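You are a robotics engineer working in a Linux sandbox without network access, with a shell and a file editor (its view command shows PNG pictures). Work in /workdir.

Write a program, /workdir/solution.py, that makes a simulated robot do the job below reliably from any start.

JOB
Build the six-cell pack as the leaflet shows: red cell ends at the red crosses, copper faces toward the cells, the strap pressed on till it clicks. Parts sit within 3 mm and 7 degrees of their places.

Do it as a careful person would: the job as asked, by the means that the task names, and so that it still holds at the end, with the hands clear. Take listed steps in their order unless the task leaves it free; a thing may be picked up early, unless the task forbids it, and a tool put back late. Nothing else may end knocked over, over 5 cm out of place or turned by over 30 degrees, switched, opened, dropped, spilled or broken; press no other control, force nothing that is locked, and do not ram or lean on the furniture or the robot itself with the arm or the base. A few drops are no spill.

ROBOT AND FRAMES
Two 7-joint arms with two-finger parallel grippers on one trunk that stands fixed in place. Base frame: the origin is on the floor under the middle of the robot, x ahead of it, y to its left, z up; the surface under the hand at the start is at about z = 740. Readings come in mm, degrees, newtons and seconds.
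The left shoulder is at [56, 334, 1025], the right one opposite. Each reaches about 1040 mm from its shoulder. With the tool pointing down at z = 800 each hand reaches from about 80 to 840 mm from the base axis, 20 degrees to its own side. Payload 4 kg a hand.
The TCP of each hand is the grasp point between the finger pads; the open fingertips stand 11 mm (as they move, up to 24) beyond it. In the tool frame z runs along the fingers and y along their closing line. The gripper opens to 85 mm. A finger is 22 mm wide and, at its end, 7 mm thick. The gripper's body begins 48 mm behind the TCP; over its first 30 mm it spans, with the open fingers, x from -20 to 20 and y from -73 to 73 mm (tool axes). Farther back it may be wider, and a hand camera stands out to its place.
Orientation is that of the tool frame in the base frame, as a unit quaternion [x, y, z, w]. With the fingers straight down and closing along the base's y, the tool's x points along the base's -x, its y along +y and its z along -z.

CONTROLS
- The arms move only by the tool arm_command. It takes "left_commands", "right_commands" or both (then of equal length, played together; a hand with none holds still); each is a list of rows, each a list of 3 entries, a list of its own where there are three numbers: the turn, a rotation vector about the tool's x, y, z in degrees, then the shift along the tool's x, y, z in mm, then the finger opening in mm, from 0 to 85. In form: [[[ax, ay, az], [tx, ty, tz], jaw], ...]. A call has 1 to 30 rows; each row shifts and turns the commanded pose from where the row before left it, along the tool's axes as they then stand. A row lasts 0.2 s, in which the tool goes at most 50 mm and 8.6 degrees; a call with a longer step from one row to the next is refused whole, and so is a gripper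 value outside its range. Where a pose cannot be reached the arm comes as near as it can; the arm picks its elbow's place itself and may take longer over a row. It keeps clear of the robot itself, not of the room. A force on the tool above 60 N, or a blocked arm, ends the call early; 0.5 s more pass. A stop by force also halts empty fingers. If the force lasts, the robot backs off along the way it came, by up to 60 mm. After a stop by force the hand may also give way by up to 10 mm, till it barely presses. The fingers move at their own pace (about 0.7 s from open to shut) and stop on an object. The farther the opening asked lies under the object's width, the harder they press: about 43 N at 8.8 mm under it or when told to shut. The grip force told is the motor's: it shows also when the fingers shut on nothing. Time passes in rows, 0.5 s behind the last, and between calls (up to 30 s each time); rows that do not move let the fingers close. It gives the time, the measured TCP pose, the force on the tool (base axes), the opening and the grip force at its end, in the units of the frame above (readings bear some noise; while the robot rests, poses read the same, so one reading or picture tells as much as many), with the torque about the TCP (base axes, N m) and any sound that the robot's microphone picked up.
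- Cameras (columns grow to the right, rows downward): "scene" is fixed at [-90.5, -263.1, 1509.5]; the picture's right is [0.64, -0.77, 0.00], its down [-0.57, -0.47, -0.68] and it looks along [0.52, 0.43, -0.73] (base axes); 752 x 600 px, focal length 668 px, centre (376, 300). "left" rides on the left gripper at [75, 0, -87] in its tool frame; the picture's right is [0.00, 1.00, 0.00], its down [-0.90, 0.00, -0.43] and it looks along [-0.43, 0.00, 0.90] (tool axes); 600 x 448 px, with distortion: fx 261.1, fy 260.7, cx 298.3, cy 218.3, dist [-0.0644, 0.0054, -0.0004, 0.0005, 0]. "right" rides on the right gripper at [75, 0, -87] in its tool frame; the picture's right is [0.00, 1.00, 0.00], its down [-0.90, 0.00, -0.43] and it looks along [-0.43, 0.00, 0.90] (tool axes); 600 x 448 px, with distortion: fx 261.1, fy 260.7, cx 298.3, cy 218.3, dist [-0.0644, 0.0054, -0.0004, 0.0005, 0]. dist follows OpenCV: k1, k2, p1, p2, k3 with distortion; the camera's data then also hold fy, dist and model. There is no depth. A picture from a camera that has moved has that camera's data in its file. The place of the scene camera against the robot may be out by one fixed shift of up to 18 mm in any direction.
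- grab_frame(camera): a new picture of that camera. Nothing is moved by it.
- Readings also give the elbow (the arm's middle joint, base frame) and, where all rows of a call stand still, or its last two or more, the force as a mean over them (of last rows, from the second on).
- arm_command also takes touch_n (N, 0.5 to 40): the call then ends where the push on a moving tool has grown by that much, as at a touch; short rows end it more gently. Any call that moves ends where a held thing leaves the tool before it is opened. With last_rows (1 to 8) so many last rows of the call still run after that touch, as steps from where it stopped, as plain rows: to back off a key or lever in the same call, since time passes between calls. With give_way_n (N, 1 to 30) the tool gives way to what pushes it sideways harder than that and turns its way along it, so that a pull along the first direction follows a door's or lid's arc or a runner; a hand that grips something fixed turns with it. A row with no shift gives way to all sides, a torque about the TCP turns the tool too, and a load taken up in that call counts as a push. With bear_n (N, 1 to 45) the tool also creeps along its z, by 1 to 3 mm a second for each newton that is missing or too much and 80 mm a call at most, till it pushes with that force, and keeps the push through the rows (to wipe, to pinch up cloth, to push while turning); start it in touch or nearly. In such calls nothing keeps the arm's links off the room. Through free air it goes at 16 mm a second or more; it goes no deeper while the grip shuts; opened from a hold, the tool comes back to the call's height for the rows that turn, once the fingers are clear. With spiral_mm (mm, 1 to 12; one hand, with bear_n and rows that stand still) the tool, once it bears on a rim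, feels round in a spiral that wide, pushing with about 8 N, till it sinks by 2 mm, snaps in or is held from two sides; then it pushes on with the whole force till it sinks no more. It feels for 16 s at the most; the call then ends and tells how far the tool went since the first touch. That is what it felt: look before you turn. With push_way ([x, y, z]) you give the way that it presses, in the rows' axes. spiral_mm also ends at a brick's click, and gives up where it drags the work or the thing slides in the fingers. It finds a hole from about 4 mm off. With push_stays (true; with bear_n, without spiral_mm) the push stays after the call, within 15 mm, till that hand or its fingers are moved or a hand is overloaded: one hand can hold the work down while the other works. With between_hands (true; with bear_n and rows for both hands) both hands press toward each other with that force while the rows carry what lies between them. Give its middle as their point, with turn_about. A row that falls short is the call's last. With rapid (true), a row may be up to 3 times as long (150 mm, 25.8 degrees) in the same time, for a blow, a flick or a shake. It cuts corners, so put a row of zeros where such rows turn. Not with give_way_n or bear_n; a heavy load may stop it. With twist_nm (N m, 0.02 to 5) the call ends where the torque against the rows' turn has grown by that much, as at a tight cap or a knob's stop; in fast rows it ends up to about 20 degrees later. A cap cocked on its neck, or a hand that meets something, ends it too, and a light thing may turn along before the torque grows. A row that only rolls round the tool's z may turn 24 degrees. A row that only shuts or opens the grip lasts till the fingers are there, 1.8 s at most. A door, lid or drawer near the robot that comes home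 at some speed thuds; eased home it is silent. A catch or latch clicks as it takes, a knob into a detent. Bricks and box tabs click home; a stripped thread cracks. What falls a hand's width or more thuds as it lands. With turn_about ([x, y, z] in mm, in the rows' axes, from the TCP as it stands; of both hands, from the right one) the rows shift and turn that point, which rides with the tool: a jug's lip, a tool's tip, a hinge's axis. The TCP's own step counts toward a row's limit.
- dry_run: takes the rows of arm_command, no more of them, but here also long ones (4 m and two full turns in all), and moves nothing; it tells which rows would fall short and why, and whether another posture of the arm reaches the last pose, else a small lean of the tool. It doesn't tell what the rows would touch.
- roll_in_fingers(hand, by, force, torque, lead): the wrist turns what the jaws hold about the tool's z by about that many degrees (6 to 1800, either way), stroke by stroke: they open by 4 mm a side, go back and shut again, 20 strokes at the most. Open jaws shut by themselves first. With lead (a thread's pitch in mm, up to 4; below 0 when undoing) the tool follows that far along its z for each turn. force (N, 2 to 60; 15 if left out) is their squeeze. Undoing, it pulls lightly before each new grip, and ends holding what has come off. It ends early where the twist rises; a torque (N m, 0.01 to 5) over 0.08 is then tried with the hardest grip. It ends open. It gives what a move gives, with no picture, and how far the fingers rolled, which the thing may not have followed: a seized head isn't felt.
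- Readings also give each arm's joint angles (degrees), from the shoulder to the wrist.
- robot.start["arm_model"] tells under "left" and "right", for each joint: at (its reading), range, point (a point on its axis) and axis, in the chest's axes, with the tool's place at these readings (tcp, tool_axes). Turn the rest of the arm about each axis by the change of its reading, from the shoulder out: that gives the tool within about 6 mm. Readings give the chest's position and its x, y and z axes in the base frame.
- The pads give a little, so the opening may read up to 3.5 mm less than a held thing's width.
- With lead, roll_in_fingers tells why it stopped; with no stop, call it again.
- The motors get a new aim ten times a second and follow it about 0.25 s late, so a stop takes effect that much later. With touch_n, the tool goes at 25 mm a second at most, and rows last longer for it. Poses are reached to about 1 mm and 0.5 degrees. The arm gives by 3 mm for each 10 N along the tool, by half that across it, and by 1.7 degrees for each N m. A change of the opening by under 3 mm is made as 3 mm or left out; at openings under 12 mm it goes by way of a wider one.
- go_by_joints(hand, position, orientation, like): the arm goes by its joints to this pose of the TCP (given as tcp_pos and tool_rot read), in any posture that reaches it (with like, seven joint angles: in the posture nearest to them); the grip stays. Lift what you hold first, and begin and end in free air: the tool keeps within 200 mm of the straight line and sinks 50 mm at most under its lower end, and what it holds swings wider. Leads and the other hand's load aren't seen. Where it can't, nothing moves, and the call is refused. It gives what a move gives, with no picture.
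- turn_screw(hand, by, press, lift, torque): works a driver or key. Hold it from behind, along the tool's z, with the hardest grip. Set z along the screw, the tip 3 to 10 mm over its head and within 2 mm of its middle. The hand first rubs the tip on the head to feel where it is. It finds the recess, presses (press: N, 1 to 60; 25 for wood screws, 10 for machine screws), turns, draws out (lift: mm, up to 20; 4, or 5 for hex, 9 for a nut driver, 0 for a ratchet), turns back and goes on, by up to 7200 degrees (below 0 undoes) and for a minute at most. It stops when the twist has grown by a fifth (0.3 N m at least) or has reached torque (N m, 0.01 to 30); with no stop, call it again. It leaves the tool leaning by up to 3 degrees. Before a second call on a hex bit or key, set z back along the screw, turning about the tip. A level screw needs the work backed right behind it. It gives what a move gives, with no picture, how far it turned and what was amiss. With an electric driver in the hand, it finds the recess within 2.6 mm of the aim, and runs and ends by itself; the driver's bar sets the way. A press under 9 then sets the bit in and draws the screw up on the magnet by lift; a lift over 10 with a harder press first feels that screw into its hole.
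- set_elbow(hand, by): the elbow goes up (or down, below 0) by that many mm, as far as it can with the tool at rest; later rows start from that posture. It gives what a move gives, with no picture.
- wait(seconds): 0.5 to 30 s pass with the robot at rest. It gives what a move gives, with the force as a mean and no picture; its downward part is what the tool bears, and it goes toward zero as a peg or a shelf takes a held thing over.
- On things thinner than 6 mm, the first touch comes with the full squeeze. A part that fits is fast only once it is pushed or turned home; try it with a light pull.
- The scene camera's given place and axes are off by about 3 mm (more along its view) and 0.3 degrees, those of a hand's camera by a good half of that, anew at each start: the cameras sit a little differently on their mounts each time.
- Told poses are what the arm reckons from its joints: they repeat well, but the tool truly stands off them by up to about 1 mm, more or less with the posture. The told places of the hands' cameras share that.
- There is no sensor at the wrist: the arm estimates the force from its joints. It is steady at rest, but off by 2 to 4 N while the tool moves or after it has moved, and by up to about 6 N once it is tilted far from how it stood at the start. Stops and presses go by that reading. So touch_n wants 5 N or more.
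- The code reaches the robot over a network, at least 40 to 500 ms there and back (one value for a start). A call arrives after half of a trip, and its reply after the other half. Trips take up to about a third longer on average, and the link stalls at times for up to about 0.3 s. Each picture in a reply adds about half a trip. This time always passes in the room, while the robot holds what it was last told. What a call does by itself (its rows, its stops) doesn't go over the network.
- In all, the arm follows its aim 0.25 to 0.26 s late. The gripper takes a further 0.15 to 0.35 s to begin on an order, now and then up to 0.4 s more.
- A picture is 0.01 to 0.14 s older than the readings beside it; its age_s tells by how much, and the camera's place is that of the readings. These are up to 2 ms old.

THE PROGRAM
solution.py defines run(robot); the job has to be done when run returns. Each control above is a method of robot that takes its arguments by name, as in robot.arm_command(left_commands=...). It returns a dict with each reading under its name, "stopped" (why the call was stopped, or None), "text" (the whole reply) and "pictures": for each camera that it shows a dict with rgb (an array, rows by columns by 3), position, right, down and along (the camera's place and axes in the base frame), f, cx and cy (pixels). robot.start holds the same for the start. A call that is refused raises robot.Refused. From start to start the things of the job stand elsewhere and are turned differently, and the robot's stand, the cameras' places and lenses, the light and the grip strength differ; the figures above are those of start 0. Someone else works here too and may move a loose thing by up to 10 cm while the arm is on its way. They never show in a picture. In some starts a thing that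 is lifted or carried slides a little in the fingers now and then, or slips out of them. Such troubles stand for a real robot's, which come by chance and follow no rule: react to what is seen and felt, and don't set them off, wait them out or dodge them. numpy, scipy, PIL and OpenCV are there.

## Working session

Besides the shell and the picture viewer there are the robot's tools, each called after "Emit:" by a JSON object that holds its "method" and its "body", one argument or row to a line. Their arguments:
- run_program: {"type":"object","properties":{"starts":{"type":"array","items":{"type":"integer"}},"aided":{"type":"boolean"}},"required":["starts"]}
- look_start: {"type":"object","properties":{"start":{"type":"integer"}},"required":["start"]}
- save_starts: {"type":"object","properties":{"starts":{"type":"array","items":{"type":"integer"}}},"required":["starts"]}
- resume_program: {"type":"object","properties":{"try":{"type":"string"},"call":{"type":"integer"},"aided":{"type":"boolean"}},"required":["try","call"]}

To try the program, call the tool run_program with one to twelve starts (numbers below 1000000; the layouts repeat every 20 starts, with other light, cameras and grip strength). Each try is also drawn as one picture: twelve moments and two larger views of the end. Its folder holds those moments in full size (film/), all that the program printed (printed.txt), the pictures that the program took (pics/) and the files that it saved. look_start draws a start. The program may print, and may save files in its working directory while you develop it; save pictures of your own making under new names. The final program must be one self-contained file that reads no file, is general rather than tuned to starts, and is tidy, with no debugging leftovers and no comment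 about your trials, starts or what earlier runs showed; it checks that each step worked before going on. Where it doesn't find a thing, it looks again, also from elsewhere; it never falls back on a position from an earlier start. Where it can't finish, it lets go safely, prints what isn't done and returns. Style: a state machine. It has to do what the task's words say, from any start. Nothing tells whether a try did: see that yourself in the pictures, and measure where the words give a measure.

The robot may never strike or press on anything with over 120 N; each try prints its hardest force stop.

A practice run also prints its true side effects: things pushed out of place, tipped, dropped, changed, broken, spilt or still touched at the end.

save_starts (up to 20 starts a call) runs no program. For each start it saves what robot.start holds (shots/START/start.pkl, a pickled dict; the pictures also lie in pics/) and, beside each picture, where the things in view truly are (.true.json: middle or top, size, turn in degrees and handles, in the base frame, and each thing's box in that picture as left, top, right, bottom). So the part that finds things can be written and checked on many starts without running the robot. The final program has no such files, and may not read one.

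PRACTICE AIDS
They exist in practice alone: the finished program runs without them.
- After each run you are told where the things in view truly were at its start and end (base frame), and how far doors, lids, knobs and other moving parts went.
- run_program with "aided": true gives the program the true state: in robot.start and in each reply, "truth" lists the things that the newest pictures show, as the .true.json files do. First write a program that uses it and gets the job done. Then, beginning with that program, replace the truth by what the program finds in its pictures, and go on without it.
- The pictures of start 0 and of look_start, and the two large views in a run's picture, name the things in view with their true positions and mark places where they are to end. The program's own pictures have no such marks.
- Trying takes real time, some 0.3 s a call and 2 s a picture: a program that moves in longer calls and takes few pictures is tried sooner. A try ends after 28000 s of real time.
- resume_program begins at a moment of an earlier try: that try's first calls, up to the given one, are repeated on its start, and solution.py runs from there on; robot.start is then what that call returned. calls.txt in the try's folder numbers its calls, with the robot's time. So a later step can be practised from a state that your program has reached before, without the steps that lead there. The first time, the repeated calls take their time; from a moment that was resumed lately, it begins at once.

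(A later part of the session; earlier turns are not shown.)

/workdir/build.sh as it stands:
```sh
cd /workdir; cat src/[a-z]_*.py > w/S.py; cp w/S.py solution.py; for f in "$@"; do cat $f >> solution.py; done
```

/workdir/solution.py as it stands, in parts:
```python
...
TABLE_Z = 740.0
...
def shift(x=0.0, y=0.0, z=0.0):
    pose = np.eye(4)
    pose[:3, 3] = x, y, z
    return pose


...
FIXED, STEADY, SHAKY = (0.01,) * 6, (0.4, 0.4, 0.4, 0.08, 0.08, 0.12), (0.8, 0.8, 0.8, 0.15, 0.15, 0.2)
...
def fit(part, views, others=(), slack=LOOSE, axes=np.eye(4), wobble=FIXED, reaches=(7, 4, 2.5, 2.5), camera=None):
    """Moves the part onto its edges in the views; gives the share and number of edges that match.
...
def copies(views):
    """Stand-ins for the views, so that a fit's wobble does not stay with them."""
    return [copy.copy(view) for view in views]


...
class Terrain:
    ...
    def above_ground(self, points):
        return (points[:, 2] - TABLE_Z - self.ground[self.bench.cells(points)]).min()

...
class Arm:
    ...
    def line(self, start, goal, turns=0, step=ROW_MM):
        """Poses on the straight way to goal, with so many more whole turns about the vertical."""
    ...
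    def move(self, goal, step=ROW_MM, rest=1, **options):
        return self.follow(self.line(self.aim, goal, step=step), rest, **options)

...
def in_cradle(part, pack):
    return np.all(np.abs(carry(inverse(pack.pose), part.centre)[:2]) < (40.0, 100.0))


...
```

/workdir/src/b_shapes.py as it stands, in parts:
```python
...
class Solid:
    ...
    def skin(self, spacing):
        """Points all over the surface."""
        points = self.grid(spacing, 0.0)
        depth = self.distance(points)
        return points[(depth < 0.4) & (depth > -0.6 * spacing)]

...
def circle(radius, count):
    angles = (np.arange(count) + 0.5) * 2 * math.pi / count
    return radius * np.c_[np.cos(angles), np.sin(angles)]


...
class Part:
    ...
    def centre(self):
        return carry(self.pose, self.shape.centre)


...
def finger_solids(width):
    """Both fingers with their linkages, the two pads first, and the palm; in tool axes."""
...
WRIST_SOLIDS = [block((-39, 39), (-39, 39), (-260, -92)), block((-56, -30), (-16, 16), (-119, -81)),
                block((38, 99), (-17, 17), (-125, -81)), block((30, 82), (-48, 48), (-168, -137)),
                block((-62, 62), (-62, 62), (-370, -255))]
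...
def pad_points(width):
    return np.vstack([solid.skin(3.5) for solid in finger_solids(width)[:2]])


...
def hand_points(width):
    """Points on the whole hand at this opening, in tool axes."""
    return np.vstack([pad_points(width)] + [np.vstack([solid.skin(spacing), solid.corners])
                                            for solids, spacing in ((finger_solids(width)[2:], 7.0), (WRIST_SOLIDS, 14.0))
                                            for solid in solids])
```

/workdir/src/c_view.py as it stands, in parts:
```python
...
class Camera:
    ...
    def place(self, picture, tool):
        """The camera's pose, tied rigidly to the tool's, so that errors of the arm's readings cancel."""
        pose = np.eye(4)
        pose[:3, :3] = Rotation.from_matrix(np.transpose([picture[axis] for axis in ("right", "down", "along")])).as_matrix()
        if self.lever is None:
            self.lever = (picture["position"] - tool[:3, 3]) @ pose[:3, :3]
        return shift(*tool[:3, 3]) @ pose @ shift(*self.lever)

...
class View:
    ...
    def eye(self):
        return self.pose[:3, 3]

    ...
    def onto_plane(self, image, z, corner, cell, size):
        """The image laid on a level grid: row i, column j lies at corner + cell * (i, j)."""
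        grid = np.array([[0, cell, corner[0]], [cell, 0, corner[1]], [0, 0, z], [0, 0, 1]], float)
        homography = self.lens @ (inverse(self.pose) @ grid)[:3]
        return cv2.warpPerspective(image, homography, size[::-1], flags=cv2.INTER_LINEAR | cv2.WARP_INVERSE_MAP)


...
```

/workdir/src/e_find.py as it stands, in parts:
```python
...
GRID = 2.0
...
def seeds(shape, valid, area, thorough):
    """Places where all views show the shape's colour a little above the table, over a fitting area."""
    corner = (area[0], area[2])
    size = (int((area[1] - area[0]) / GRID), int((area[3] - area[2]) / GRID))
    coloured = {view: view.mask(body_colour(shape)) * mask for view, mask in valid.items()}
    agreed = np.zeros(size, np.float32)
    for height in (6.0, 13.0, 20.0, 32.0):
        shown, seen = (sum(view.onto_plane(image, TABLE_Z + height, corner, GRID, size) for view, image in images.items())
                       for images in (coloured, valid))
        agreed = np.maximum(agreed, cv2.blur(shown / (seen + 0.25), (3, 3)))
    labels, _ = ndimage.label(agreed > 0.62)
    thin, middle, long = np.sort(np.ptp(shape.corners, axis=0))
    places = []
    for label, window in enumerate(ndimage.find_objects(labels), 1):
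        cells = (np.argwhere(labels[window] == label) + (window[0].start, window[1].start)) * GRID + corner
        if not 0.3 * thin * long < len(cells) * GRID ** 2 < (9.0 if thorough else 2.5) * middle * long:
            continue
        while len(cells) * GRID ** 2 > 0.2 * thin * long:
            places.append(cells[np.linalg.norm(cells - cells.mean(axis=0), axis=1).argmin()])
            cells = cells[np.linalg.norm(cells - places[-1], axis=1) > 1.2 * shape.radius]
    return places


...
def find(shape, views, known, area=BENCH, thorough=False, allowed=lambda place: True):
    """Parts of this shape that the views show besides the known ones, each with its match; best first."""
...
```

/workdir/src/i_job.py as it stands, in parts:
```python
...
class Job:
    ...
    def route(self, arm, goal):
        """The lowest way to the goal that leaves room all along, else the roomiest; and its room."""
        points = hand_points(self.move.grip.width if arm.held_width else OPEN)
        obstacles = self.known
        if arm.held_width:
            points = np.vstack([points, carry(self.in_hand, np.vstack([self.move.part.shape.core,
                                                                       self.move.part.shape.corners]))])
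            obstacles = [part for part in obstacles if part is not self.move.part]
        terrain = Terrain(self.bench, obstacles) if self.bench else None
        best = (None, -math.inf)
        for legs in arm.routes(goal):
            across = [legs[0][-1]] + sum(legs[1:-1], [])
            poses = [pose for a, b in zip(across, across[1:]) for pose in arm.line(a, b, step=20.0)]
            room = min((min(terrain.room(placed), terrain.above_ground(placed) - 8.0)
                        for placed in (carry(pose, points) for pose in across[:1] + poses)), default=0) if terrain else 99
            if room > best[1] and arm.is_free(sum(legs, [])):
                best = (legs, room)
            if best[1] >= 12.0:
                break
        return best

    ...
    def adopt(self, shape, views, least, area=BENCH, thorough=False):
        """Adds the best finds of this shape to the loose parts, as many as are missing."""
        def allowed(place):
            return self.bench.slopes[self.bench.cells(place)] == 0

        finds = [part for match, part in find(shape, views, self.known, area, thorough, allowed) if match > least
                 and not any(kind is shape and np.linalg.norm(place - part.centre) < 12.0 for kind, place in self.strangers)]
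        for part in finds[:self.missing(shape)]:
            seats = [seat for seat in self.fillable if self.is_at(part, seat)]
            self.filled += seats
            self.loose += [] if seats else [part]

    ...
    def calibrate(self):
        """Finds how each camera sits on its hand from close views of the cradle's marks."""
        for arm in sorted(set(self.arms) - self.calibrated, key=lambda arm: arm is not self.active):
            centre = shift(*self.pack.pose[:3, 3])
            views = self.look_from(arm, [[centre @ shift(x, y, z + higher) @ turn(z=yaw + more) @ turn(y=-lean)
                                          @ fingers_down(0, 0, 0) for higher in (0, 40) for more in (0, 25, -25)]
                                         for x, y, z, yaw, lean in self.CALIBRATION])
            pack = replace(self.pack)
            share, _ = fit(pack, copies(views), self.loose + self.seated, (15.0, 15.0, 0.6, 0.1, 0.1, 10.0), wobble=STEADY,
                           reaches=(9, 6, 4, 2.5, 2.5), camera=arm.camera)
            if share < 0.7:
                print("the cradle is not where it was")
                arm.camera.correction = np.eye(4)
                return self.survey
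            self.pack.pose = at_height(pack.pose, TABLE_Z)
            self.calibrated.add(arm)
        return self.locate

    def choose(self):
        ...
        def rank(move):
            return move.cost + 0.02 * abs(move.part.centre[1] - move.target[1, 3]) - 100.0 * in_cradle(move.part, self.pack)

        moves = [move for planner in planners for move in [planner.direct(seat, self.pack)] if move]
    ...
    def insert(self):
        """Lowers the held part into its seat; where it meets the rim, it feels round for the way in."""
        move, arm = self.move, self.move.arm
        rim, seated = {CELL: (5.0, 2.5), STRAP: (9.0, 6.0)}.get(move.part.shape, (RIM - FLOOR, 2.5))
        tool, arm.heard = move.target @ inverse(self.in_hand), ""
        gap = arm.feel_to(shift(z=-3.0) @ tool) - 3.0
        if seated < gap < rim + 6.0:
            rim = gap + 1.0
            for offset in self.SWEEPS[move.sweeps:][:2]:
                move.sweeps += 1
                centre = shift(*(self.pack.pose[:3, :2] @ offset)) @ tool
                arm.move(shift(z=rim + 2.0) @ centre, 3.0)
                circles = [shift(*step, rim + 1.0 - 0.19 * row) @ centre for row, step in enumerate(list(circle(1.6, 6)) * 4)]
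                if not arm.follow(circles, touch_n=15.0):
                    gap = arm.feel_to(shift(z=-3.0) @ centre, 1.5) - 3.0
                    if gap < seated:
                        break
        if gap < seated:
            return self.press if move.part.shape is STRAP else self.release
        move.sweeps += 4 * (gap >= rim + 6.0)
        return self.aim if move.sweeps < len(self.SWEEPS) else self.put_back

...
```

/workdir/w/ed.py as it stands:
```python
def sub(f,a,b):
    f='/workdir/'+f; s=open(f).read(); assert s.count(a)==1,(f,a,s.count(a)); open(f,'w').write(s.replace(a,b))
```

```bash
cd /workdir/w && python - <<'E'
from ed import sub
sub('src/b_shapes.py','''    return np.vstack([pad_points(width)] + [np.vstack([solid.skin(spacing), solid.corners])
                                            for solids, spacing in ((finger_solids(width)[2:], 7.0), (WRIST_SOLIDS, 14.0))
                                            for solid in solids])
''','''    spacings = [(solid, 7.0) for solid in finger_solids(width)[2:]] + [(solid, 14.0) for solid in WRIST_SOLIDS]
    skins = [np.vstack([solid.skin(spacing), solid.corners]) for solid, spacing in spacings]
    return np.vstack([pad_points(width)] + skins)
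''')
sub('src/c_view.py','''        pose = np.eye(4)
        pose[:3, :3] = Rotation.from_matrix(np.transpose([picture[axis] for axis in ("right", "down", "along")])).as_matrix()
''','''        pose, axes = np.eye(4), [picture[axis] for axis in ("right", "down", "along")]
        pose[:3, :3] = Rotation.from_matrix(np.transpose(axes)).as_matrix()
''')
sub('src/e_find.py','''        shown, seen = (sum(view.onto_plane(image, TABLE_Z + height, corner, GRID, size) for view, image in images.items())
                       for images in (coloured, valid))
''','''        shown, seen = (sum(view.onto_plane(images[view], TABLE_Z + height, corner, GRID, size) for view in valid)
                       for images in (coloured, valid))
''')
sub('src/i_job.py','''            poses = [pose for a, b in zip(across, across[1:]) for pose in arm.line(a, b, step=20.0)]
            room = min((min(terrain.room(placed), terrain.above_ground(placed) - 8.0)
                        for placed in (carry(pose, points) for pose in across[:1] + poses)), default=0) if terrain else 99
''','''            poses = across[:1] + [pose for a, b in zip(across, across[1:]) for pose in arm.line(a, b, step=20.0)]
            room = math.inf if terrain is None else min(min(terrain.room(placed), terrain.above_ground(placed) - 8.0)
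                                                        for placed in (carry(pose, points) for pose in poses))
''')
sub('src/i_job.py','''        finds = [part for match, part in find(shape, views, self.known, area, thorough, allowed) if match > least
                 and not any(kind is shape and np.linalg.norm(place - part.centre) < 12.0 for kind, place in self.strangers)]
''','''        def strange(part):
            return any(kind is shape and np.linalg.norm(place - part.centre) < 12.0 for kind, place in self.strangers)

        finds = [part for match, part in find(shape, views, self.known, area, thorough, allowed)
                 if match > least and not strange(part)]
''')
sub('src/i_job.py','''            share, _ = fit(pack, copies(views), self.loose + self.seated, (15.0, 15.0, 0.6, 0.1, 0.1, 10.0), wobble=STEADY,
                           reaches=(9, 6, 4, 2.5, 2.5), camera=arm.camera)
''','''            share, _ = fit(pack, copies(views), self.loose + self.seated, (15.0, 15.0, 0.6, 0.1, 0.1, 10.0),
                           wobble=STEADY, reaches=(9, 6, 4, 2.5, 2.5), camera=arm.camera)
''')
sub('src/i_job.py','''            return move.cost + 0.02 * abs(move.part.centre[1] - move.target[1, 3]) - 100.0 * in_cradle(move.part, self.pack)
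''','''            way = abs(move.part.centre[1] - move.target[1, 3])
            return move.cost + 0.02 * way - 100.0 * in_cradle(move.part, self.pack)
''')
sub('src/i_job.py','''                circles = [shift(*step, rim + 1.0 - 0.19 * row) @ centre for row, step in enumerate(list(circle(1.6, 6)) * 4)]
''','''                steps = list(circle(1.6, 6)) * 4
                circles = [shift(*step, rim + 1.0 - 0.19 * row) @ centre for row, step in enumerate(steps)]
''')
E
cd /workdir && bash build.sh && python w/lint.py && grep -n "import" solution.py | head -20; cat w/mc.py | head -80
```

```text
undefined {}
attr? {}
unused []
long [] lines 1982
5:import copy
6:import itertools
7:import math
8:from collections import Counter
9:from dataclasses import dataclass, replace
10:from functools import lru_cache
12:import cv2
13:import numpy as np
14:from scipy import ndimage
15:from scipy.spatial import ConvexHull
16:from scipy.spatial.transform import Rotation
"""random lying / standing links and terminals on logged benches: how often no plan"""
import sys,types,time
from rv import *
from multiprocessing import Pool
def one(run):
    rng=np.random.default_rng(int(run.split('start')[1]))
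    ns=[n for n in range(1,40) if pickle.load(open('/workdir/runs/%s/v%03d.pkl'%(run,n),'rb'))['state'] in('survey','calibrate')]
    last=lv(run,max(ns)+1); views=[lv(run,k) for k in range(1,15)]
    for v in views: v.camera.correction=np.eye(4)
    st=pickle.load(open('/workdir/shots/%d/start.pkl'%(int(run.split('start')[1])%20),'rb'))
    j=Job(types.SimpleNamespace(start=st)); j.bench=Bench(views); j.pack=Part(CRADLE,last.d['pack']); j.loose=last.loose
    for v in views: j.bench.learn(v,j.known)
    j.filled=SEATS[:10]; j.loose=[p for p in j.loose if p.shape not in(CELL,LINK)]
    T=Terrain(j.bench,j.known); out=[]; base=list(j.loose)
    while len(out)<40:
        att=[np.eye(4),turn(x=90),turn(x=-96)][len(out)%3]
        pose=turn(z=rng.uniform(0,360))@att; c=carry(pose,LINK.corners)
        pose=shift(rng.uniform(230,690),rng.uniform(-340,340),TABLE_Z-c[:,2].min())@pose
        pts=carry(pose,LINK.core); g=T.ground[j.bench.cells(pts)]
        if T.room(pts)<6 or 0<g.mean()<7.9 or j.bench.off_table()[j.bench.cells(pts)].any(): continue
        part=Part(LINK,shift(z=g.max())@pose); j.loose=base+[part]
        pl=Planner(j,part); m=pl.direct(SEATS[10],j.pack)
        if not m or m.cost>90: m=pl.by_stops(SEATS[10],j.pack)
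        out.append((run,len(out)%3,part.centre.round().tolist(),round(heading(pose[:3,0])),m.cost if m else 999,len(pl.picks),T.room(pts)))
    return out
runs=['017_start%d'%k for k in (42,43,47,48,50,52,58)]
with Pool(2) as P: R=sum(P.map(one,runs),[])
for k in range(3):
    c=np.array([r[4] for r in R if r[1]==k]); print(k,len(c),np.percentile(c,[10,50,75,90,95]).round(),(c==999).sum())
for r in R:
    if r[4]>300: print(r)
```

Emit:
{"method": "run_program", "body": {
  "starts": [101,105,107,115,118,108,114,111]
}}

```text
start 101: the program ran to its end; ended at 840 s after 582 calls; force stops 0; side effects: none; picture: runs/023_start101/film.png
truly, at the start (base frame, mm): green cell middle [384.0, 116.0, 759.0], turned -90.0 degrees; green cell middle [384.0, 70.0, 759.0], turned -90.0 degrees; green cell middle [384.0, 24.0, 759.0], turned -90.0 degrees; green cell middle [384.0, -22.0, 759.0], turned -90.0 degrees; green cell middle [383.0, -68.0, 759.0], turned -90.0 degrees; green cell middle [383.0, -111.0, 759.0], turned -90.0 degrees; cell link middle [334.0, 221.0, 758.0], turned -66.0 degrees; cell link middle [295.0, 148.0, 758.0], turned -148.0 degrees; cell link middle [508.0, 214.0, 766.0], turned 47.0 degrees; cell link middle [495.0, 158.0, 766.0], turned 171.0 degrees; cell link middle [341.0, -231.0, 758.0], turned -50.0 degrees; red terminal middle [505.0, -242.0, 759.0], turned 4.0 degrees; black terminal middle [584.0, -102.0, 759.0], turned -20.0 degrees; cell strap middle [325.0, -10.0, 749.0], turned -90.0 degrees; aerial tube middle [486.0, 289.0, 797.0], turned -90.0 degrees; tall blue damper stay middle [550.0, 291.0, 774.0], turned -90.0 degrees
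truly, at the end (base frame, mm): green cell middle [514.0, -24.0, 756.0], turned -89.0 degrees; green cell middle [514.0, 56.0, 756.0], turned 90.0 degrees; green cell middle [514.0, 30.0, 756.0], turned -90.0 degrees; green cell middle [514.0, 3.0, 756.0], turned 90.0 degrees; green cell middle [514.0, -51.0, 756.0], turned 90.0 degrees; green cell middle [514.0, -77.0, 756.0], turned -90.0 degrees; cell link middle [487.0, 17.0, 763.0], turned -90.0 degrees; cell link middle [542.0, -64.0, 763.0], turned 90.0 degrees; cell link middle [542.0, 43.0, 763.0], turned 90.0 degrees; cell link middle [542.0, -10.0, 763.0], turned 90.0 degrees; cell link middle [486.0, -37.0, 763.0], turned -90.0 degrees; red terminal middle [487.0, 56.0, 764.0], turned -90.0 degrees; black terminal middle [486.0, -77.0, 764.0], turned -90.0 degrees; cell strap middle [514.0, -10.0, 778.0], turned -90.0 degrees; white lamp lens middle [428.0, -546.0, 746.0], turned -90.0 degrees; white lamp lens middle [358.0, -551.0, 746.0], turned -90.0 degrees
1 of 14: cell seated
2 of 14: cell seated
3 of 14: cell seated
4 of 14: cell seated
5 of 14: cell seated
6 of 14: cell seated
7 of 14: link seated
8 of 14: link seated
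9 of 14: link seated
10 of 14: link seated
11 of 14: link seated
12 of 14: black terminal seated
13 of 14: red terminal seated
14 of 14: strap seated
the pack is built

start 105: the program ran to its end; ended at 818 s after 587 calls; force stops 0; side effects: none; picture: runs/023_start105/film.png
truly, at the start (base frame, mm): green cell middle [528.0, 216.0, 759.0], turned -92.0 degrees; green cell middle [526.0, 170.0, 759.0], turned -92.0 degrees; green cell middle [525.0, 124.0, 759.0], turned -92.0 degrees; green cell middle [524.0, 78.0, 759.0], turned -92.0 degrees; green cell middle [523.0, 32.0, 759.0], turned -92.0 degrees; green cell middle [521.0, -10.0, 759.0], turned -92.0 degrees; cell link middle [359.0, 218.0, 758.0], turned -71.0 degrees; cell link middle [461.0, 277.0, 762.0], turned 175.0 degrees; cell link middle [660.0, 226.0, 758.0], turned 175.0 degrees; cell link middle [431.0, 175.0, 758.0], turned 115.0 degrees; cell link middle [528.0, -109.0, 766.0], turned 147.0 degrees; red terminal middle [653.0, -79.0, 759.0], turned -33.0 degrees; black terminal middle [675.0, 74.0, 759.0], turned 90.0 degrees; cell strap middle [381.0, 28.0, 749.0], turned 78.0 degrees; terminal board middle [502.0, -117.0, 746.0], turned -123.0 degrees; body post middle [538.0, 389.0, 778.0], turned -90.0 degrees
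truly, at the end (base frame, mm): green cell middle [618.0, 48.0, 756.0], turned 91.0 degrees; green cell middle [618.0, 20.0, 756.0], turned -89.0 degrees; green cell middle [616.0, 154.0, 756.0], turned 90.0 degrees; green cell middle [617.0, 127.0, 756.0], turned -90.0 degrees; green cell middle [617.0, 100.0, 756.0], turned 90.0 degrees; green cell middle [618.0, 74.0, 756.0], turned -89.0 degrees; cell link middle [590.0, 113.0, 763.0], turned -89.0 degrees; cell link middle [590.0, 60.0, 763.0], turned -90.0 degrees; cell link middle [645.0, 88.0, 763.0], turned 91.0 degrees; cell link middle [644.0, 142.0, 763.0], turned 91.0 degrees; cell link middle [646.0, 34.0, 763.0], turned 90.0 degrees; red terminal middle [589.0, 154.0, 764.0], turned -89.0 degrees; black terminal middle [591.0, 20.0, 764.0], turned -89.0 degrees; cell strap middle [617.0, 87.0, 778.0], turned 91.0 degrees; pack strap middle [438.0, 603.0, 749.0], turned -90.0 degrees; steering servo middle [418.0, 463.0, 762.0], turned -90.0 degrees
1 of 14: cell seated
2 of 14: cell seated
3 of 14: cell seated
4 of 14: cell seated
5 of 14: cell seated
6 of 14: cell seated
7 of 14: link seated
8 of 14: link seated
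9 of 14: link seated
10 of 14: link seated
11 of 14: link seated
12 of 14: black terminal seated
13 of 14: red terminal seated
14 of 14: strap seated
the pack is built

start 107: the program ran to its end; ended at 970 s after 682 calls; force stops 0; side effects: none; picture: runs/023_start107/film.png
truly, at the start (base frame, mm): green cell middle [454.0, 141.0, 759.0], turned -84.0 degrees; green cell middle [459.0, 96.0, 759.0], turned -84.0 degrees; green cell middle [464.0, 50.0, 759.0], turned -84.0 degrees; green cell middle [468.0, 4.0, 759.0], turned -84.0 degrees; green cell middle [473.0, -42.0, 759.0], turned -84.0 degrees; green cell middle [477.0, -84.0, 759.0], turned -84.0 degrees; cell link middle [454.0, 180.0, 750.0], turned -2.0 degrees; cell link middle [377.0, 118.0, 758.0], turned -5.0 degrees; cell link middle [505.0, 272.0, 763.0], turned -103.0 degrees; cell link middle [412.0, 251.0, 766.0], turned -122.0 degrees; cell link middle [592.0, -224.0, 745.0], turned -173.0 degrees; red terminal middle [603.0, -277.0, 759.0], turned -142.0 degrees; black terminal middle [462.0, -231.0, 759.0], turned 171.0 degrees; cell strap middle [333.0, -92.0, 749.0], turned 83.0 degrees; terminal board middle [532.0, -161.0, 746.0], turned -88.0 degrees; body post middle [488.0, 339.0, 778.0], turned -90.0 degrees
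truly, at the end (base frame, mm): green cell middle [566.0, -29.0, 756.0], turned -90.0 degrees; green cell middle [566.0, 104.0, 756.0], turned 90.0 degrees; green cell middle [566.0, 78.0, 756.0], turned -90.0 degrees; green cell middle [566.0, 50.0, 756.0], turned 90.0 degrees; green cell middle [566.0, 24.0, 756.0], turned -90.0 degrees; green cell middle [566.0, -3.0, 756.0], turned 90.0 degrees; cell link middle [538.0, 64.0, 763.0], turned -90.0 degrees; cell link middle [594.0, 37.0, 763.0], turned 90.0 degrees; cell link middle [594.0, -16.0, 763.0], turned 90.0 degrees; cell link middle [594.0, 91.0, 763.0], turned 90.0 degrees; cell link middle [539.0, 11.0, 763.0], turned -90.0 degrees; red terminal middle [539.0, 104.0, 764.0], turned -90.0 degrees; black terminal middle [539.0, -30.0, 764.0], turned -90.0 degrees; cell strap middle [566.0, 37.0, 778.0], turned 90.0 degrees; pack strap middle [388.0, 553.0, 749.0], turned -90.0 degrees; white lamp lens middle [408.0, -501.0, 746.0], turned -90.0 degrees
1 of 14: cell seated
2 of 14: cell seated
3 of 14: cell seated
4 of 14: cell seated
5 of 14: cell seated
6 of 14: cell seated
7 of 14: link seated
8 of 14: link seated
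9 of 14: link seated
10 of 14: link seated
11 of 14: link seated
12 of 14: black terminal seated
13 of 14: red terminal seated
14 of 14: strap seated
the pack is built

start 115: the program ran to its end; ended at 853 s after 614 calls; force stops 0; side effects: none; picture: runs/023_start115/film.png
truly, at the start (base frame, mm): green cell middle [405.0, 53.0, 759.0], turned -90.0 degrees; green cell middle [405.0, 7.0, 759.0], turned -90.0 degrees; green cell middle [405.0, -39.0, 759.0], turned -90.0 degrees; green cell middle [405.0, -85.0, 759.0], turned -90.0 degrees; green cell middle [405.0, -131.0, 759.0], turned -90.0 degrees; green cell middle [405.0, -173.0, 759.0], turned -90.0 degrees; cell link middle [332.0, -115.0, 758.0], turned -17.0 degrees; cell link middle [476.0, 66.0, 758.0], turned 174.0 degrees; cell link middle [249.0, -47.0, 758.0], turned -76.0 degrees; cell link middle [540.0, 191.0, 758.0], turned -173.0 degrees; cell link middle [572.0, -328.0, 758.0], turned 105.0 degrees; red terminal middle [333.0, -173.0, 759.0], turned 15.0 degrees; black terminal middle [489.0, -197.0, 759.0], turned -23.0 degrees; cell strap middle [269.0, -198.0, 749.0], turned -86.0 degrees; body post middle [438.0, 239.0, 778.0], turned -90.0 degrees; terminal board middle [462.0, -255.0, 746.0], turned -90.0 degrees
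truly, at the end (base frame, mm): green cell middle [519.0, -79.0, 756.0], turned -90.0 degrees; green cell middle [518.0, 1.0, 756.0], turned 91.0 degrees; green cell middle [519.0, -25.0, 756.0], turned -91.0 degrees; green cell middle [519.0, -51.0, 756.0], turned 91.0 degrees; green cell middle [520.0, -132.0, 756.0], turned -90.0 degrees; green cell middle [520.0, -106.0, 756.0], turned 91.0 degrees; cell link middle [546.0, -11.0, 763.0], turned 91.0 degrees; cell link middle [547.0, -65.0, 763.0], turned 91.0 degrees; cell link middle [547.0, -119.0, 763.0], turned 90.0 degrees; cell link middle [491.0, -39.0, 763.0], turned -89.0 degrees; cell link middle [491.0, -92.0, 763.0], turned -90.0 degrees; red terminal middle [491.0, 2.0, 764.0], turned -89.0 degrees; black terminal middle [492.0, -132.0, 764.0], turned -89.0 degrees; cell strap middle [519.0, -65.0, 778.0], turned -89.0 degrees; yellow lamp lens middle [428.0, -524.0, 746.0], turned -90.0 degrees; white lamp lens middle [428.0, -596.0, 746.0], turned -90.0 degrees
1 of 14: cell seated
2 of 14: cell seated
3 of 14: cell seated
4 of 14: cell seated
5 of 14: cell seated
6 of 14: cell seated
7 of 14: link seated
8 of 14: link seated
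9 of 14: link seated
10 of 14: link seated
11 of 14: link seated
12 of 14: black terminal seated
13 of 14: red terminal seated
14 of 14: strap seated
the pack is built

start 118: the program ran to its end; ended at 1202 s after 749 calls; force stops 0; side effects: none; picture: runs/023_start118/film.png
truly, at the start (base frame, mm): green cell middle [394.0, 95.0, 759.0], turned -87.0 degrees; green cell middle [396.0, 49.0, 759.0], turned -87.0 degrees; green cell middle [399.0, 3.0, 759.0], turned -87.0 degrees; green cell middle [402.0, -43.0, 759.0], turned -87.0 degrees; green cell middle [404.0, -88.0, 759.0], turned -87.0 degrees; green cell middle [407.0, -131.0, 759.0], turned -87.0 degrees; cell link middle [372.0, 232.0, 758.0], turned 179.0 degrees; cell link middle [495.0, 130.0, 758.0], turned -117.0 degrees; cell link middle [349.0, 196.0, 745.0], turned 66.0 degrees; cell link middle [558.0, 144.0, 764.0], turned 82.0 degrees; cell link middle [532.0, -317.0, 758.0], turned -160.0 degrees; red terminal middle [238.0, -50.0, 759.0], turned -170.0 degrees; black terminal middle [482.0, -273.0, 759.0], turned -14.0 degrees; cell strap middle [279.0, 86.0, 749.0], turned -62.0 degrees; tall blue damper stay middle [550.0, 291.0, 774.0], turned -90.0 degrees; short red damper stay middle [550.0, 347.0, 767.0], turned -90.0 degrees
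truly, at the end (base frame, mm): green cell middle [514.0, 58.0, 756.0], turned 90.0 degrees; green cell middle [514.0, 32.0, 756.0], turned -90.0 degrees; green cell middle [514.0, 5.0, 756.0], turned 90.0 degrees; green cell middle [514.0, -21.0, 756.0], turned -90.0 degrees; green cell middle [514.0, -49.0, 756.0], turned 90.0 degrees; green cell middle [514.0, -75.0, 756.0], turned 90.0 degrees; cell link middle [541.0, -62.0, 763.0], turned 90.0 degrees; cell link middle [486.0, 18.0, 763.0], turned -90.0 degrees; cell link middle [486.0, -35.0, 763.0], turned -90.0 degrees; cell link middle [541.0, 46.0, 763.0], turned 90.0 degrees; cell link middle [542.0, -8.0, 763.0], turned 90.0 degrees; red terminal middle [486.0, 59.0, 764.0], turned -90.0 degrees; black terminal middle [486.0, -75.0, 764.0], turned -90.0 degrees; cell strap middle [514.0, -8.0, 778.0], turned -90.0 degrees; white lamp lens middle [428.0, -546.0, 746.0], turned -90.0 degrees; white lamp lens middle [358.0, -551.0, 746.0], turned -90.0 degrees
1 of 14: cell seated
2 of 14: cell seated
3 of 14: cell seated
4 of 14: cell seated
5 of 14: cell seated
aim: the part left the fingers
6 of 14: cell seated
7 of 14: link seated
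aim: the part left the fingers
8 of 14: link seated
9 of 14: link seated
10 of 14: link seated
11 of 14: link seated
12 of 14: black terminal seated
13 of 14: red terminal seated
14 of 14: strap seated
the pack is built

start 108: the program ran to its end; ended at 1137 s after 650 calls; force stops 0; side effects: none; picture: runs/023_start108/film.png
truly, at the start (base frame, mm): green cell middle [442.0, 166.0, 759.0], turned -88.0 degrees; green cell middle [443.0, 120.0, 759.0], turned -88.0 degrees; green cell middle [445.0, 74.0, 759.0], turned -88.0 degrees; green cell middle [447.0, 28.0, 759.0], turned -88.0 degrees; green cell middle [449.0, -18.0, 759.0], turned -88.0 degrees; green cell middle [451.0, -60.0, 759.0], turned -88.0 degrees; cell link middle [441.0, 291.0, 749.0], turned -138.0 degrees; cell link middle [363.0, 244.0, 758.0], turned 149.0 degrees; cell link middle [312.0, 124.0, 758.0], turned 160.0 degrees; cell link middle [503.0, 150.0, 758.0], turned 93.0 degrees; cell link middle [607.0, -138.0, 758.0], turned -81.0 degrees; red terminal middle [319.0, 53.0, 759.0], turned 154.0 degrees; black terminal middle [356.0, -104.0, 759.0], turned 142.0 degrees; cell strap middle [370.0, 36.0, 749.0], turned -89.0 degrees; terminal board middle [512.0, -155.0, 746.0], turned -90.0 degrees; body post middle [488.0, 339.0, 778.0], turned -90.0 degrees
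truly, at the end (base frame, mm): green cell middle [570.0, -28.0, 756.0], turned -91.0 degrees; green cell middle [569.0, -1.0, 756.0], turned 90.0 degrees; green cell middle [570.0, 106.0, 756.0], turned 90.0 degrees; green cell middle [570.0, 79.0, 756.0], turned -90.0 degrees; green cell middle [570.0, 53.0, 756.0], turned 90.0 degrees; green cell middle [569.0, 26.0, 756.0], turned -90.0 degrees; cell link middle [542.0, 13.0, 763.0], turned -90.0 degrees; cell link middle [542.0, 66.0, 763.0], turned -90.0 degrees; cell link middle [597.0, -14.0, 763.0], turned 90.0 degrees; cell link middle [598.0, 39.0, 763.0], turned 90.0 degrees; cell link middle [597.0, 93.0, 763.0], turned 90.0 degrees; red terminal middle [542.0, 106.0, 764.0], turned -90.0 degrees; black terminal middle [542.0, -28.0, 764.0], turned -91.0 degrees; cell strap middle [570.0, 39.0, 778.0], turned -90.0 degrees; pack strap middle [388.0, 553.0, 749.0], turned -90.0 degrees; white lamp lens middle [408.0, -501.0, 746.0], turned -90.0 degrees
1 of 14: cell seated
2 of 14: cell seated
3 of 14: cell seated
4 of 14: cell seated
5 of 14: cell seated
6 of 14: cell seated
7 of 14: link seated
8 of 14: link seated
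9 of 14: link seated
10 of 14: link seated
set_down: the part left the fingers
11 of 14: link seated
12 of 14: black terminal seated
13 of 14: red terminal seated
14 of 14: strap seated
the pack is built

start 114: the program ran to its end; ended at 819 s after 590 calls; force stops 0; side effects: none; picture: runs/023_start114/film.png
truly, at the start (base frame, mm): green cell middle [455.0, 153.0, 759.0], turned -90.0 degrees; green cell middle [455.0, 107.0, 759.0], turned -90.0 degrees; green cell middle [455.0, 61.0, 759.0], turned -90.0 degrees; green cell middle [455.0, 15.0, 759.0], turned -90.0 degrees; green cell middle [455.0, -31.0, 759.0], turned -90.0 degrees; green cell middle [455.0, -73.0, 759.0], turned -90.0 degrees; cell link middle [304.0, 60.0, 758.0], turned 21.0 degrees; cell link middle [458.0, 219.0, 758.0], turned -115.0 degrees; cell link middle [654.0, 265.0, 766.0], turned 71.0 degrees; cell link middle [508.0, 205.0, 758.0], turned -91.0 degrees; cell link middle [322.0, -151.0, 758.0], turned 169.0 degrees; red terminal middle [377.0, -130.0, 759.0], turned -45.0 degrees; black terminal middle [452.0, -165.0, 767.0], turned 27.0 degrees; cell strap middle [383.0, 62.0, 749.0], turned -98.0 degrees; body post middle [488.0, 339.0, 778.0], turned -90.0 degrees; aerial tube middle [536.0, 339.0, 797.0], turned -90.0 degrees
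truly, at the end (base frame, mm): green cell middle [571.0, -32.0, 756.0], turned -90.0 degrees; green cell middle [570.0, 48.0, 756.0], turned 91.0 degrees; green cell middle [570.0, 102.0, 756.0], turned 90.0 degrees; green cell middle [570.0, 75.0, 756.0], turned -90.0 degrees; green cell middle [571.0, 22.0, 756.0], turned -90.0 degrees; green cell middle [571.0, -6.0, 756.0], turned 90.0 degrees; cell link middle [598.0, -19.0, 763.0], turned 90.0 degrees; cell link middle [598.0, 88.0, 763.0], turned 90.0 degrees; cell link middle [543.0, 8.0, 763.0], turned -90.0 degrees; cell link middle [598.0, 34.0, 763.0], turned 90.0 degrees; cell link middle [542.0, 61.0, 763.0], turned -90.0 degrees; red terminal middle [543.0, 101.0, 764.0], turned -89.0 degrees; black terminal middle [543.0, -33.0, 764.0], turned -90.0 degrees; cell strap middle [570.0, 35.0, 778.0], turned -90.0 degrees; pack strap middle [388.0, 553.0, 749.0], turned -90.0 degrees; white lamp lens middle [408.0, -501.0, 746.0], turned -90.0 degrees
1 of 14: cell seated
2 of 14: cell seated
3 of 14: cell seated
4 of 14: cell seated
5 of 14: cell seated
6 of 14: cell seated
7 of 14: link seated
8 of 14: link seated
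9 of 14: link seated
10 of 14: link seated
11 of 14: link seated
12 of 14: black terminal seated
13 of 14: red terminal seated
14 of 14: strap seated
the pack is built

start 111: the program ran to its end; ended at 1050 s after 637 calls; force stops 0; side effects: none; picture: runs/023_start111/film.png
truly, at the start (base frame, mm): green cell middle [393.0, 57.0, 759.0], turned -84.0 degrees; green cell middle [398.0, 11.0, 759.0], turned -84.0 degrees; green cell middle [403.0, -35.0, 759.0], turned -84.0 degrees; green cell middle [408.0, -81.0, 759.0], turned -84.0 degrees; green cell middle [413.0, -126.0, 759.0], turned -84.0 degrees; green cell middle [418.0, -168.0, 759.0], turned -84.0 degrees; cell link middle [377.0, 110.0, 764.0], turned -24.0 degrees; cell link middle [439.0, 151.0, 766.0], turned 9.0 degrees; cell link middle [322.0, 140.0, 758.0], turned -64.0 degrees; cell link middle [661.0, 202.0, 758.0], turned 91.0 degrees; cell link middle [544.0, -351.0, 758.0], turned -107.0 degrees; red terminal middle [305.0, -302.0, 759.0], turned -8.0 degrees; black terminal middle [278.0, 23.0, 759.0], turned 49.0 degrees; cell strap middle [308.0, -132.0, 749.0], turned -96.0 degrees; leaflet middle [688.0, -73.0, 873.0], turned -87.0 degrees; terminal board middle [462.0, -255.0, 746.0], turned -90.0 degrees
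truly, at the end (base frame, mm): green cell middle [516.0, -20.0, 756.0], turned -88.0 degrees; green cell middle [516.0, 7.0, 756.0], turned 92.0 degrees; green cell middle [517.0, -47.0, 756.0], turned 92.0 degrees; green cell middle [518.0, -73.0, 756.0], turned -89.0 degrees; green cell middle [518.0, -101.0, 756.0], turned 91.0 degrees; green cell middle [519.0, -127.0, 756.0], turned -89.0 degrees; cell link middle [546.0, -114.0, 763.0], turned 92.0 degrees; cell link middle [544.0, -6.0, 763.0], turned 91.0 degrees; cell link middle [489.0, -35.0, 763.0], turned -88.0 degrees; cell link middle [490.0, -88.0, 763.0], turned -89.0 degrees; cell link middle [545.0, -60.0, 763.0], turned 91.0 degrees; red terminal middle [488.0, 6.0, 764.0], turned -89.0 degrees; black terminal middle [491.0, -128.0, 764.0], turned -89.0 degrees; cell strap middle [517.0, -61.0, 778.0], turned -89.0 degrees; white lamp lens middle [428.0, -596.0, 746.0], turned -90.0 degrees; yellow lamp lens middle [428.0, -524.0, 746.0], turned -90.0 degrees
1 of 14: cell seated
2 of 14: cell seated
grasp: the part left the fingers
3 of 14: cell seated
4 of 14: cell seated
5 of 14: cell seated
6 of 14: cell seated
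7 of 14: link seated
8 of 14: link seated
9 of 14: link seated
10 of 14: link seated
11 of 14: link seated
12 of 14: black terminal seated
13 of 14: red terminal seated
14 of 14: strap seated
the pack is built
```

```bash
cd /workdir && ls runs/023_start118 runs/023_start118/film && ls runs/023_start118/pics | tail -30
```

```text
runs/023_start118:
calls.txt
film
film.png
pics
printed.txt
solution.py

runs/023_start118/film:
00_0s.png
01_38s.png
02_89s.png
03_130s.png
04_210s.png
05_293s.png
06_408s.png
07_562s.png
08_775s.png
09_907s.png
10_1064s.png
11_1202s.png
694_left.json
694_left.png
698_left.json
698_left.png
710_left.json
710_left.png
724_right.json
724_right.png
728_right.json
728_right.png
741_right.json
741_right.png
751_right.json
751_right.png
756_right.json
756_right.png
760_right.json
760_right.png
764_right.json
764_right.png
768_right.json
768_right.png
772_right.json
772_right.png
776_right.json
776_right.png
789_right.json
789_right.png
803_right.json
803_right.png
```

View /workdir/runs/023_start118/film.png

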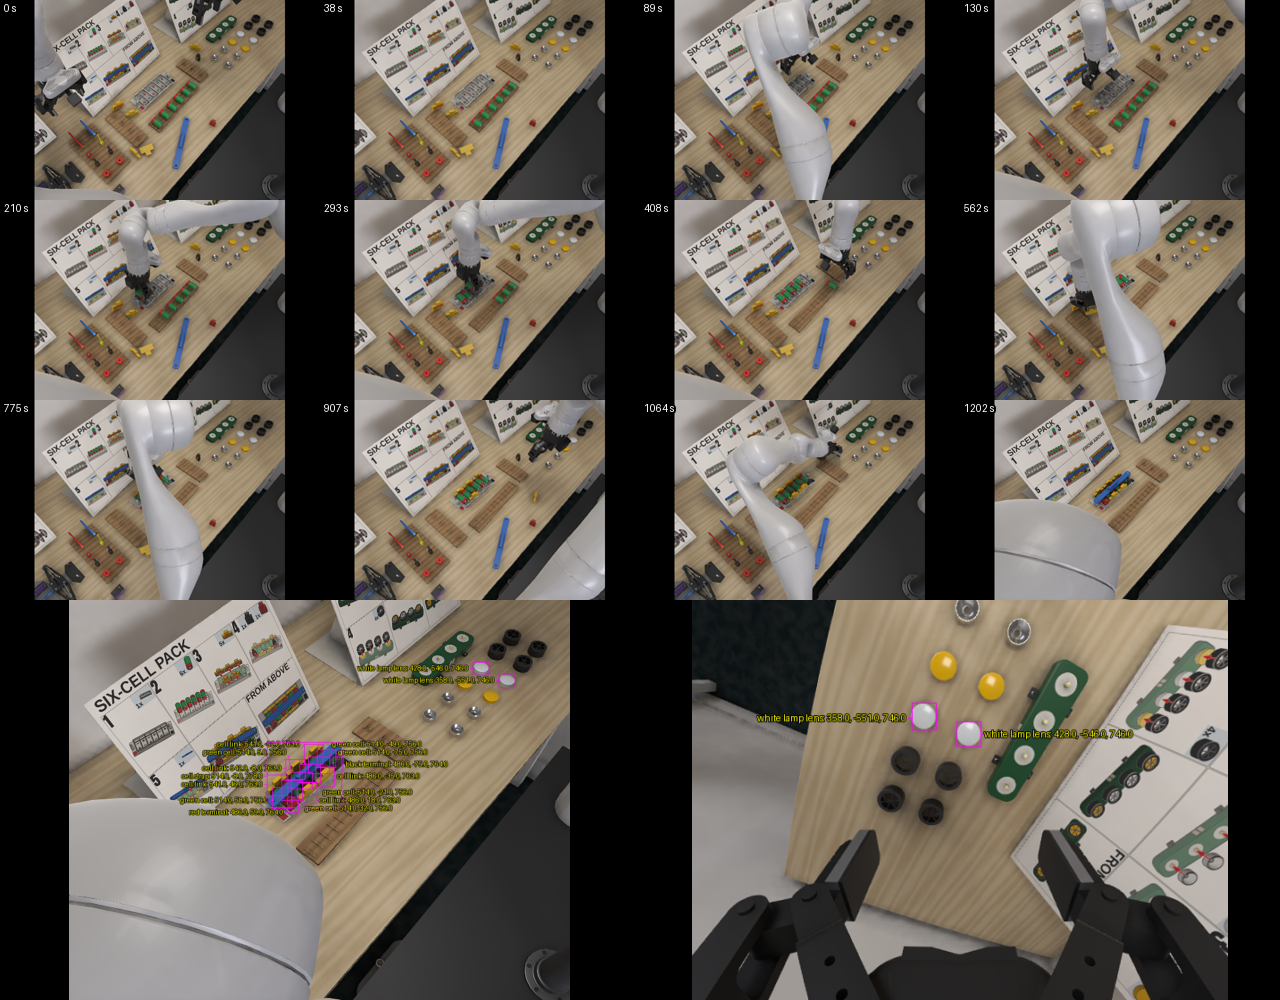

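```bash
cd /workdir && python - <<'E'
from PIL import Image
ims=[Image.open(f'runs/023_start118/pics/{n}_right.png') for n in (756,760,764,768)]
W=Image.new('RGB',(1200,896))
for i,im in enumerate(ims): W.paste(im,((i%2)*600,(i//2)*448))
W.save('m.png')
E
```

```text
(no output)
```

View /workdir/m.png

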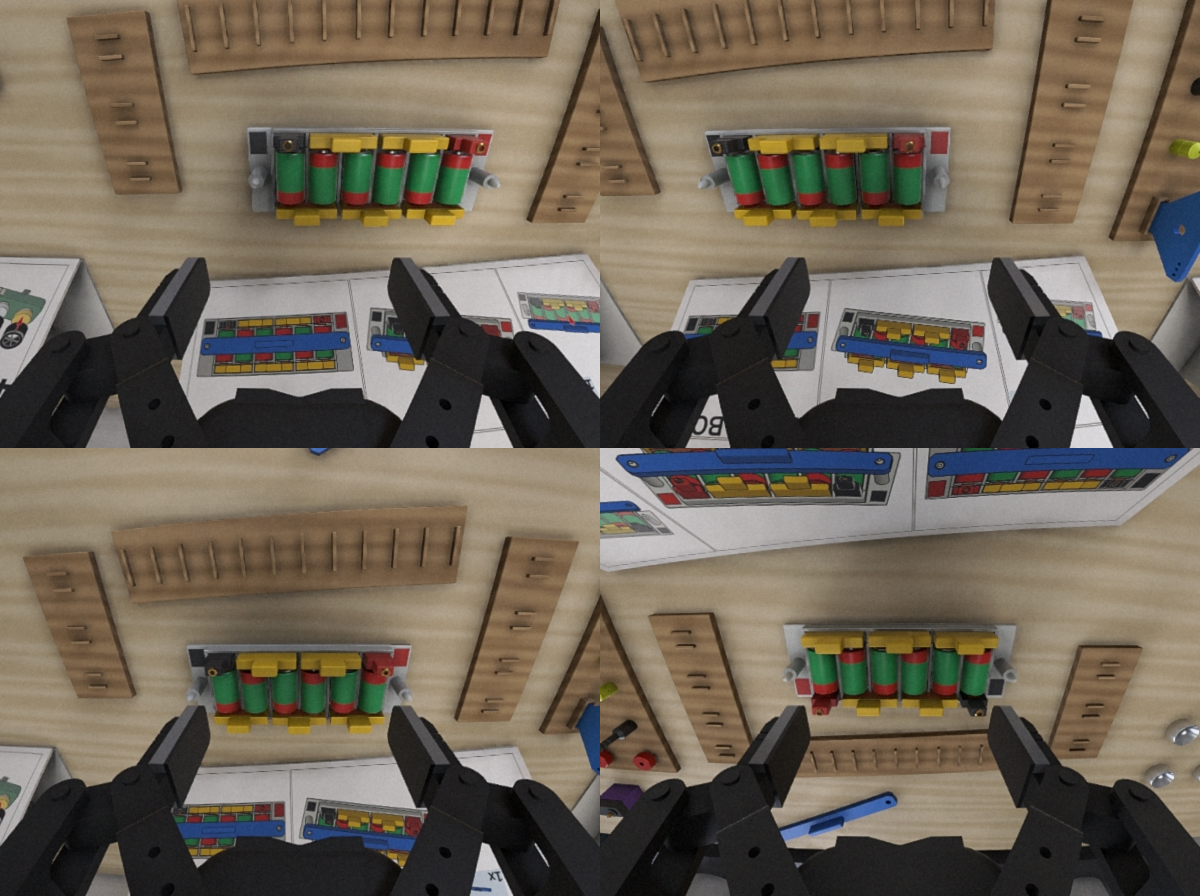

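```bash
cd /workdir && cp solution.py w/solution_run023.py && cp -r src w/src_run023 && ls -la --time-style=full-iso runs/023_start118 runs/023_start101 | head -20; ls -la --time-style=full-iso runs/023_start118/pics | sed -n '4,5p;$p'
df -h /workdir | tail -1; du -sh runs
```

```text
runs/023_start101:
total 1512
drwxr-xr-x  4 agent agent    4096 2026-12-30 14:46:47.099317359 +0000 .
drwxr-xr-x 63 agent agent    4096 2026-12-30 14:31:17.783359093 +0000 ..
-rw-r--r--  1 agent agent   12458 1970-01-01 00:00:00.000000000 +0000 calls.txt
drwxr-xr-x  2 agent agent    4096 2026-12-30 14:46:47.031317362 +0000 film
-rw-r--r--  1 agent agent 1404065 1970-01-01 00:00:00.000000000 +0000 film.png
drwxr-xr-x  2 agent agent   12288 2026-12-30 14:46:17.416878346 +0000 pics
-rw-r--r--  1 agent agent     336 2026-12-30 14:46:20.792937675 +0000 printed.txt
-rw-r--r--  1 agent agent   95793 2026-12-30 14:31:17.345491137 +0000 solution.py

runs/023_start118:
total 1556
drwxr-xr-x  4 agent agent    4096 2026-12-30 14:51:47.031303889 +0000 .
drwxr-xr-x 63 agent agent    4096 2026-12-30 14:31:17.783359093 +0000 ..
-rw-r--r--  1 agent agent   16210 1970-01-01 00:00:00.000000000 +0000 calls.txt
drwxr-xr-x  2 agent agent    4096 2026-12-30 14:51:46.955303892 +0000 film
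-rw-r--r--  1 agent agent 1448751 1970-01-01 00:00:00.000000000 +0000 film.png
drwxr-xr-x  2 agent agent   12288 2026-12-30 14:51:13.292535712 +0000 pics
-rw-r--r--  1 agent agent     398 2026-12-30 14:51:16.640303892 +0000 printed.txt
-rw-r--r-- 1 agent agent    269 1970-01-01 00:00:00.000000000 +0000 000_left.json
-rw-r--r-- 1 agent agent 410794 1970-01-01 00:00:00.000000000 +0000 000_left.png
-rw-r--r-- 1 agent agent 392176 1970-01-01 00:00:00.000000000 +0000 803_right.png
/dev/vda        252G  4.5G   77G   6% /
3.0G	runs
```

```bash
cd /workdir && bash build.sh w/dev.py && tail -3 solution.py
```

```text
    except Exception:
        traceback.print_exc(file=_flog); print(traceback.format_exc()[-700:])
    _log('end', 'pictures', _N[0], 'troubles', j.troubles, 'moves', j.moves)
```

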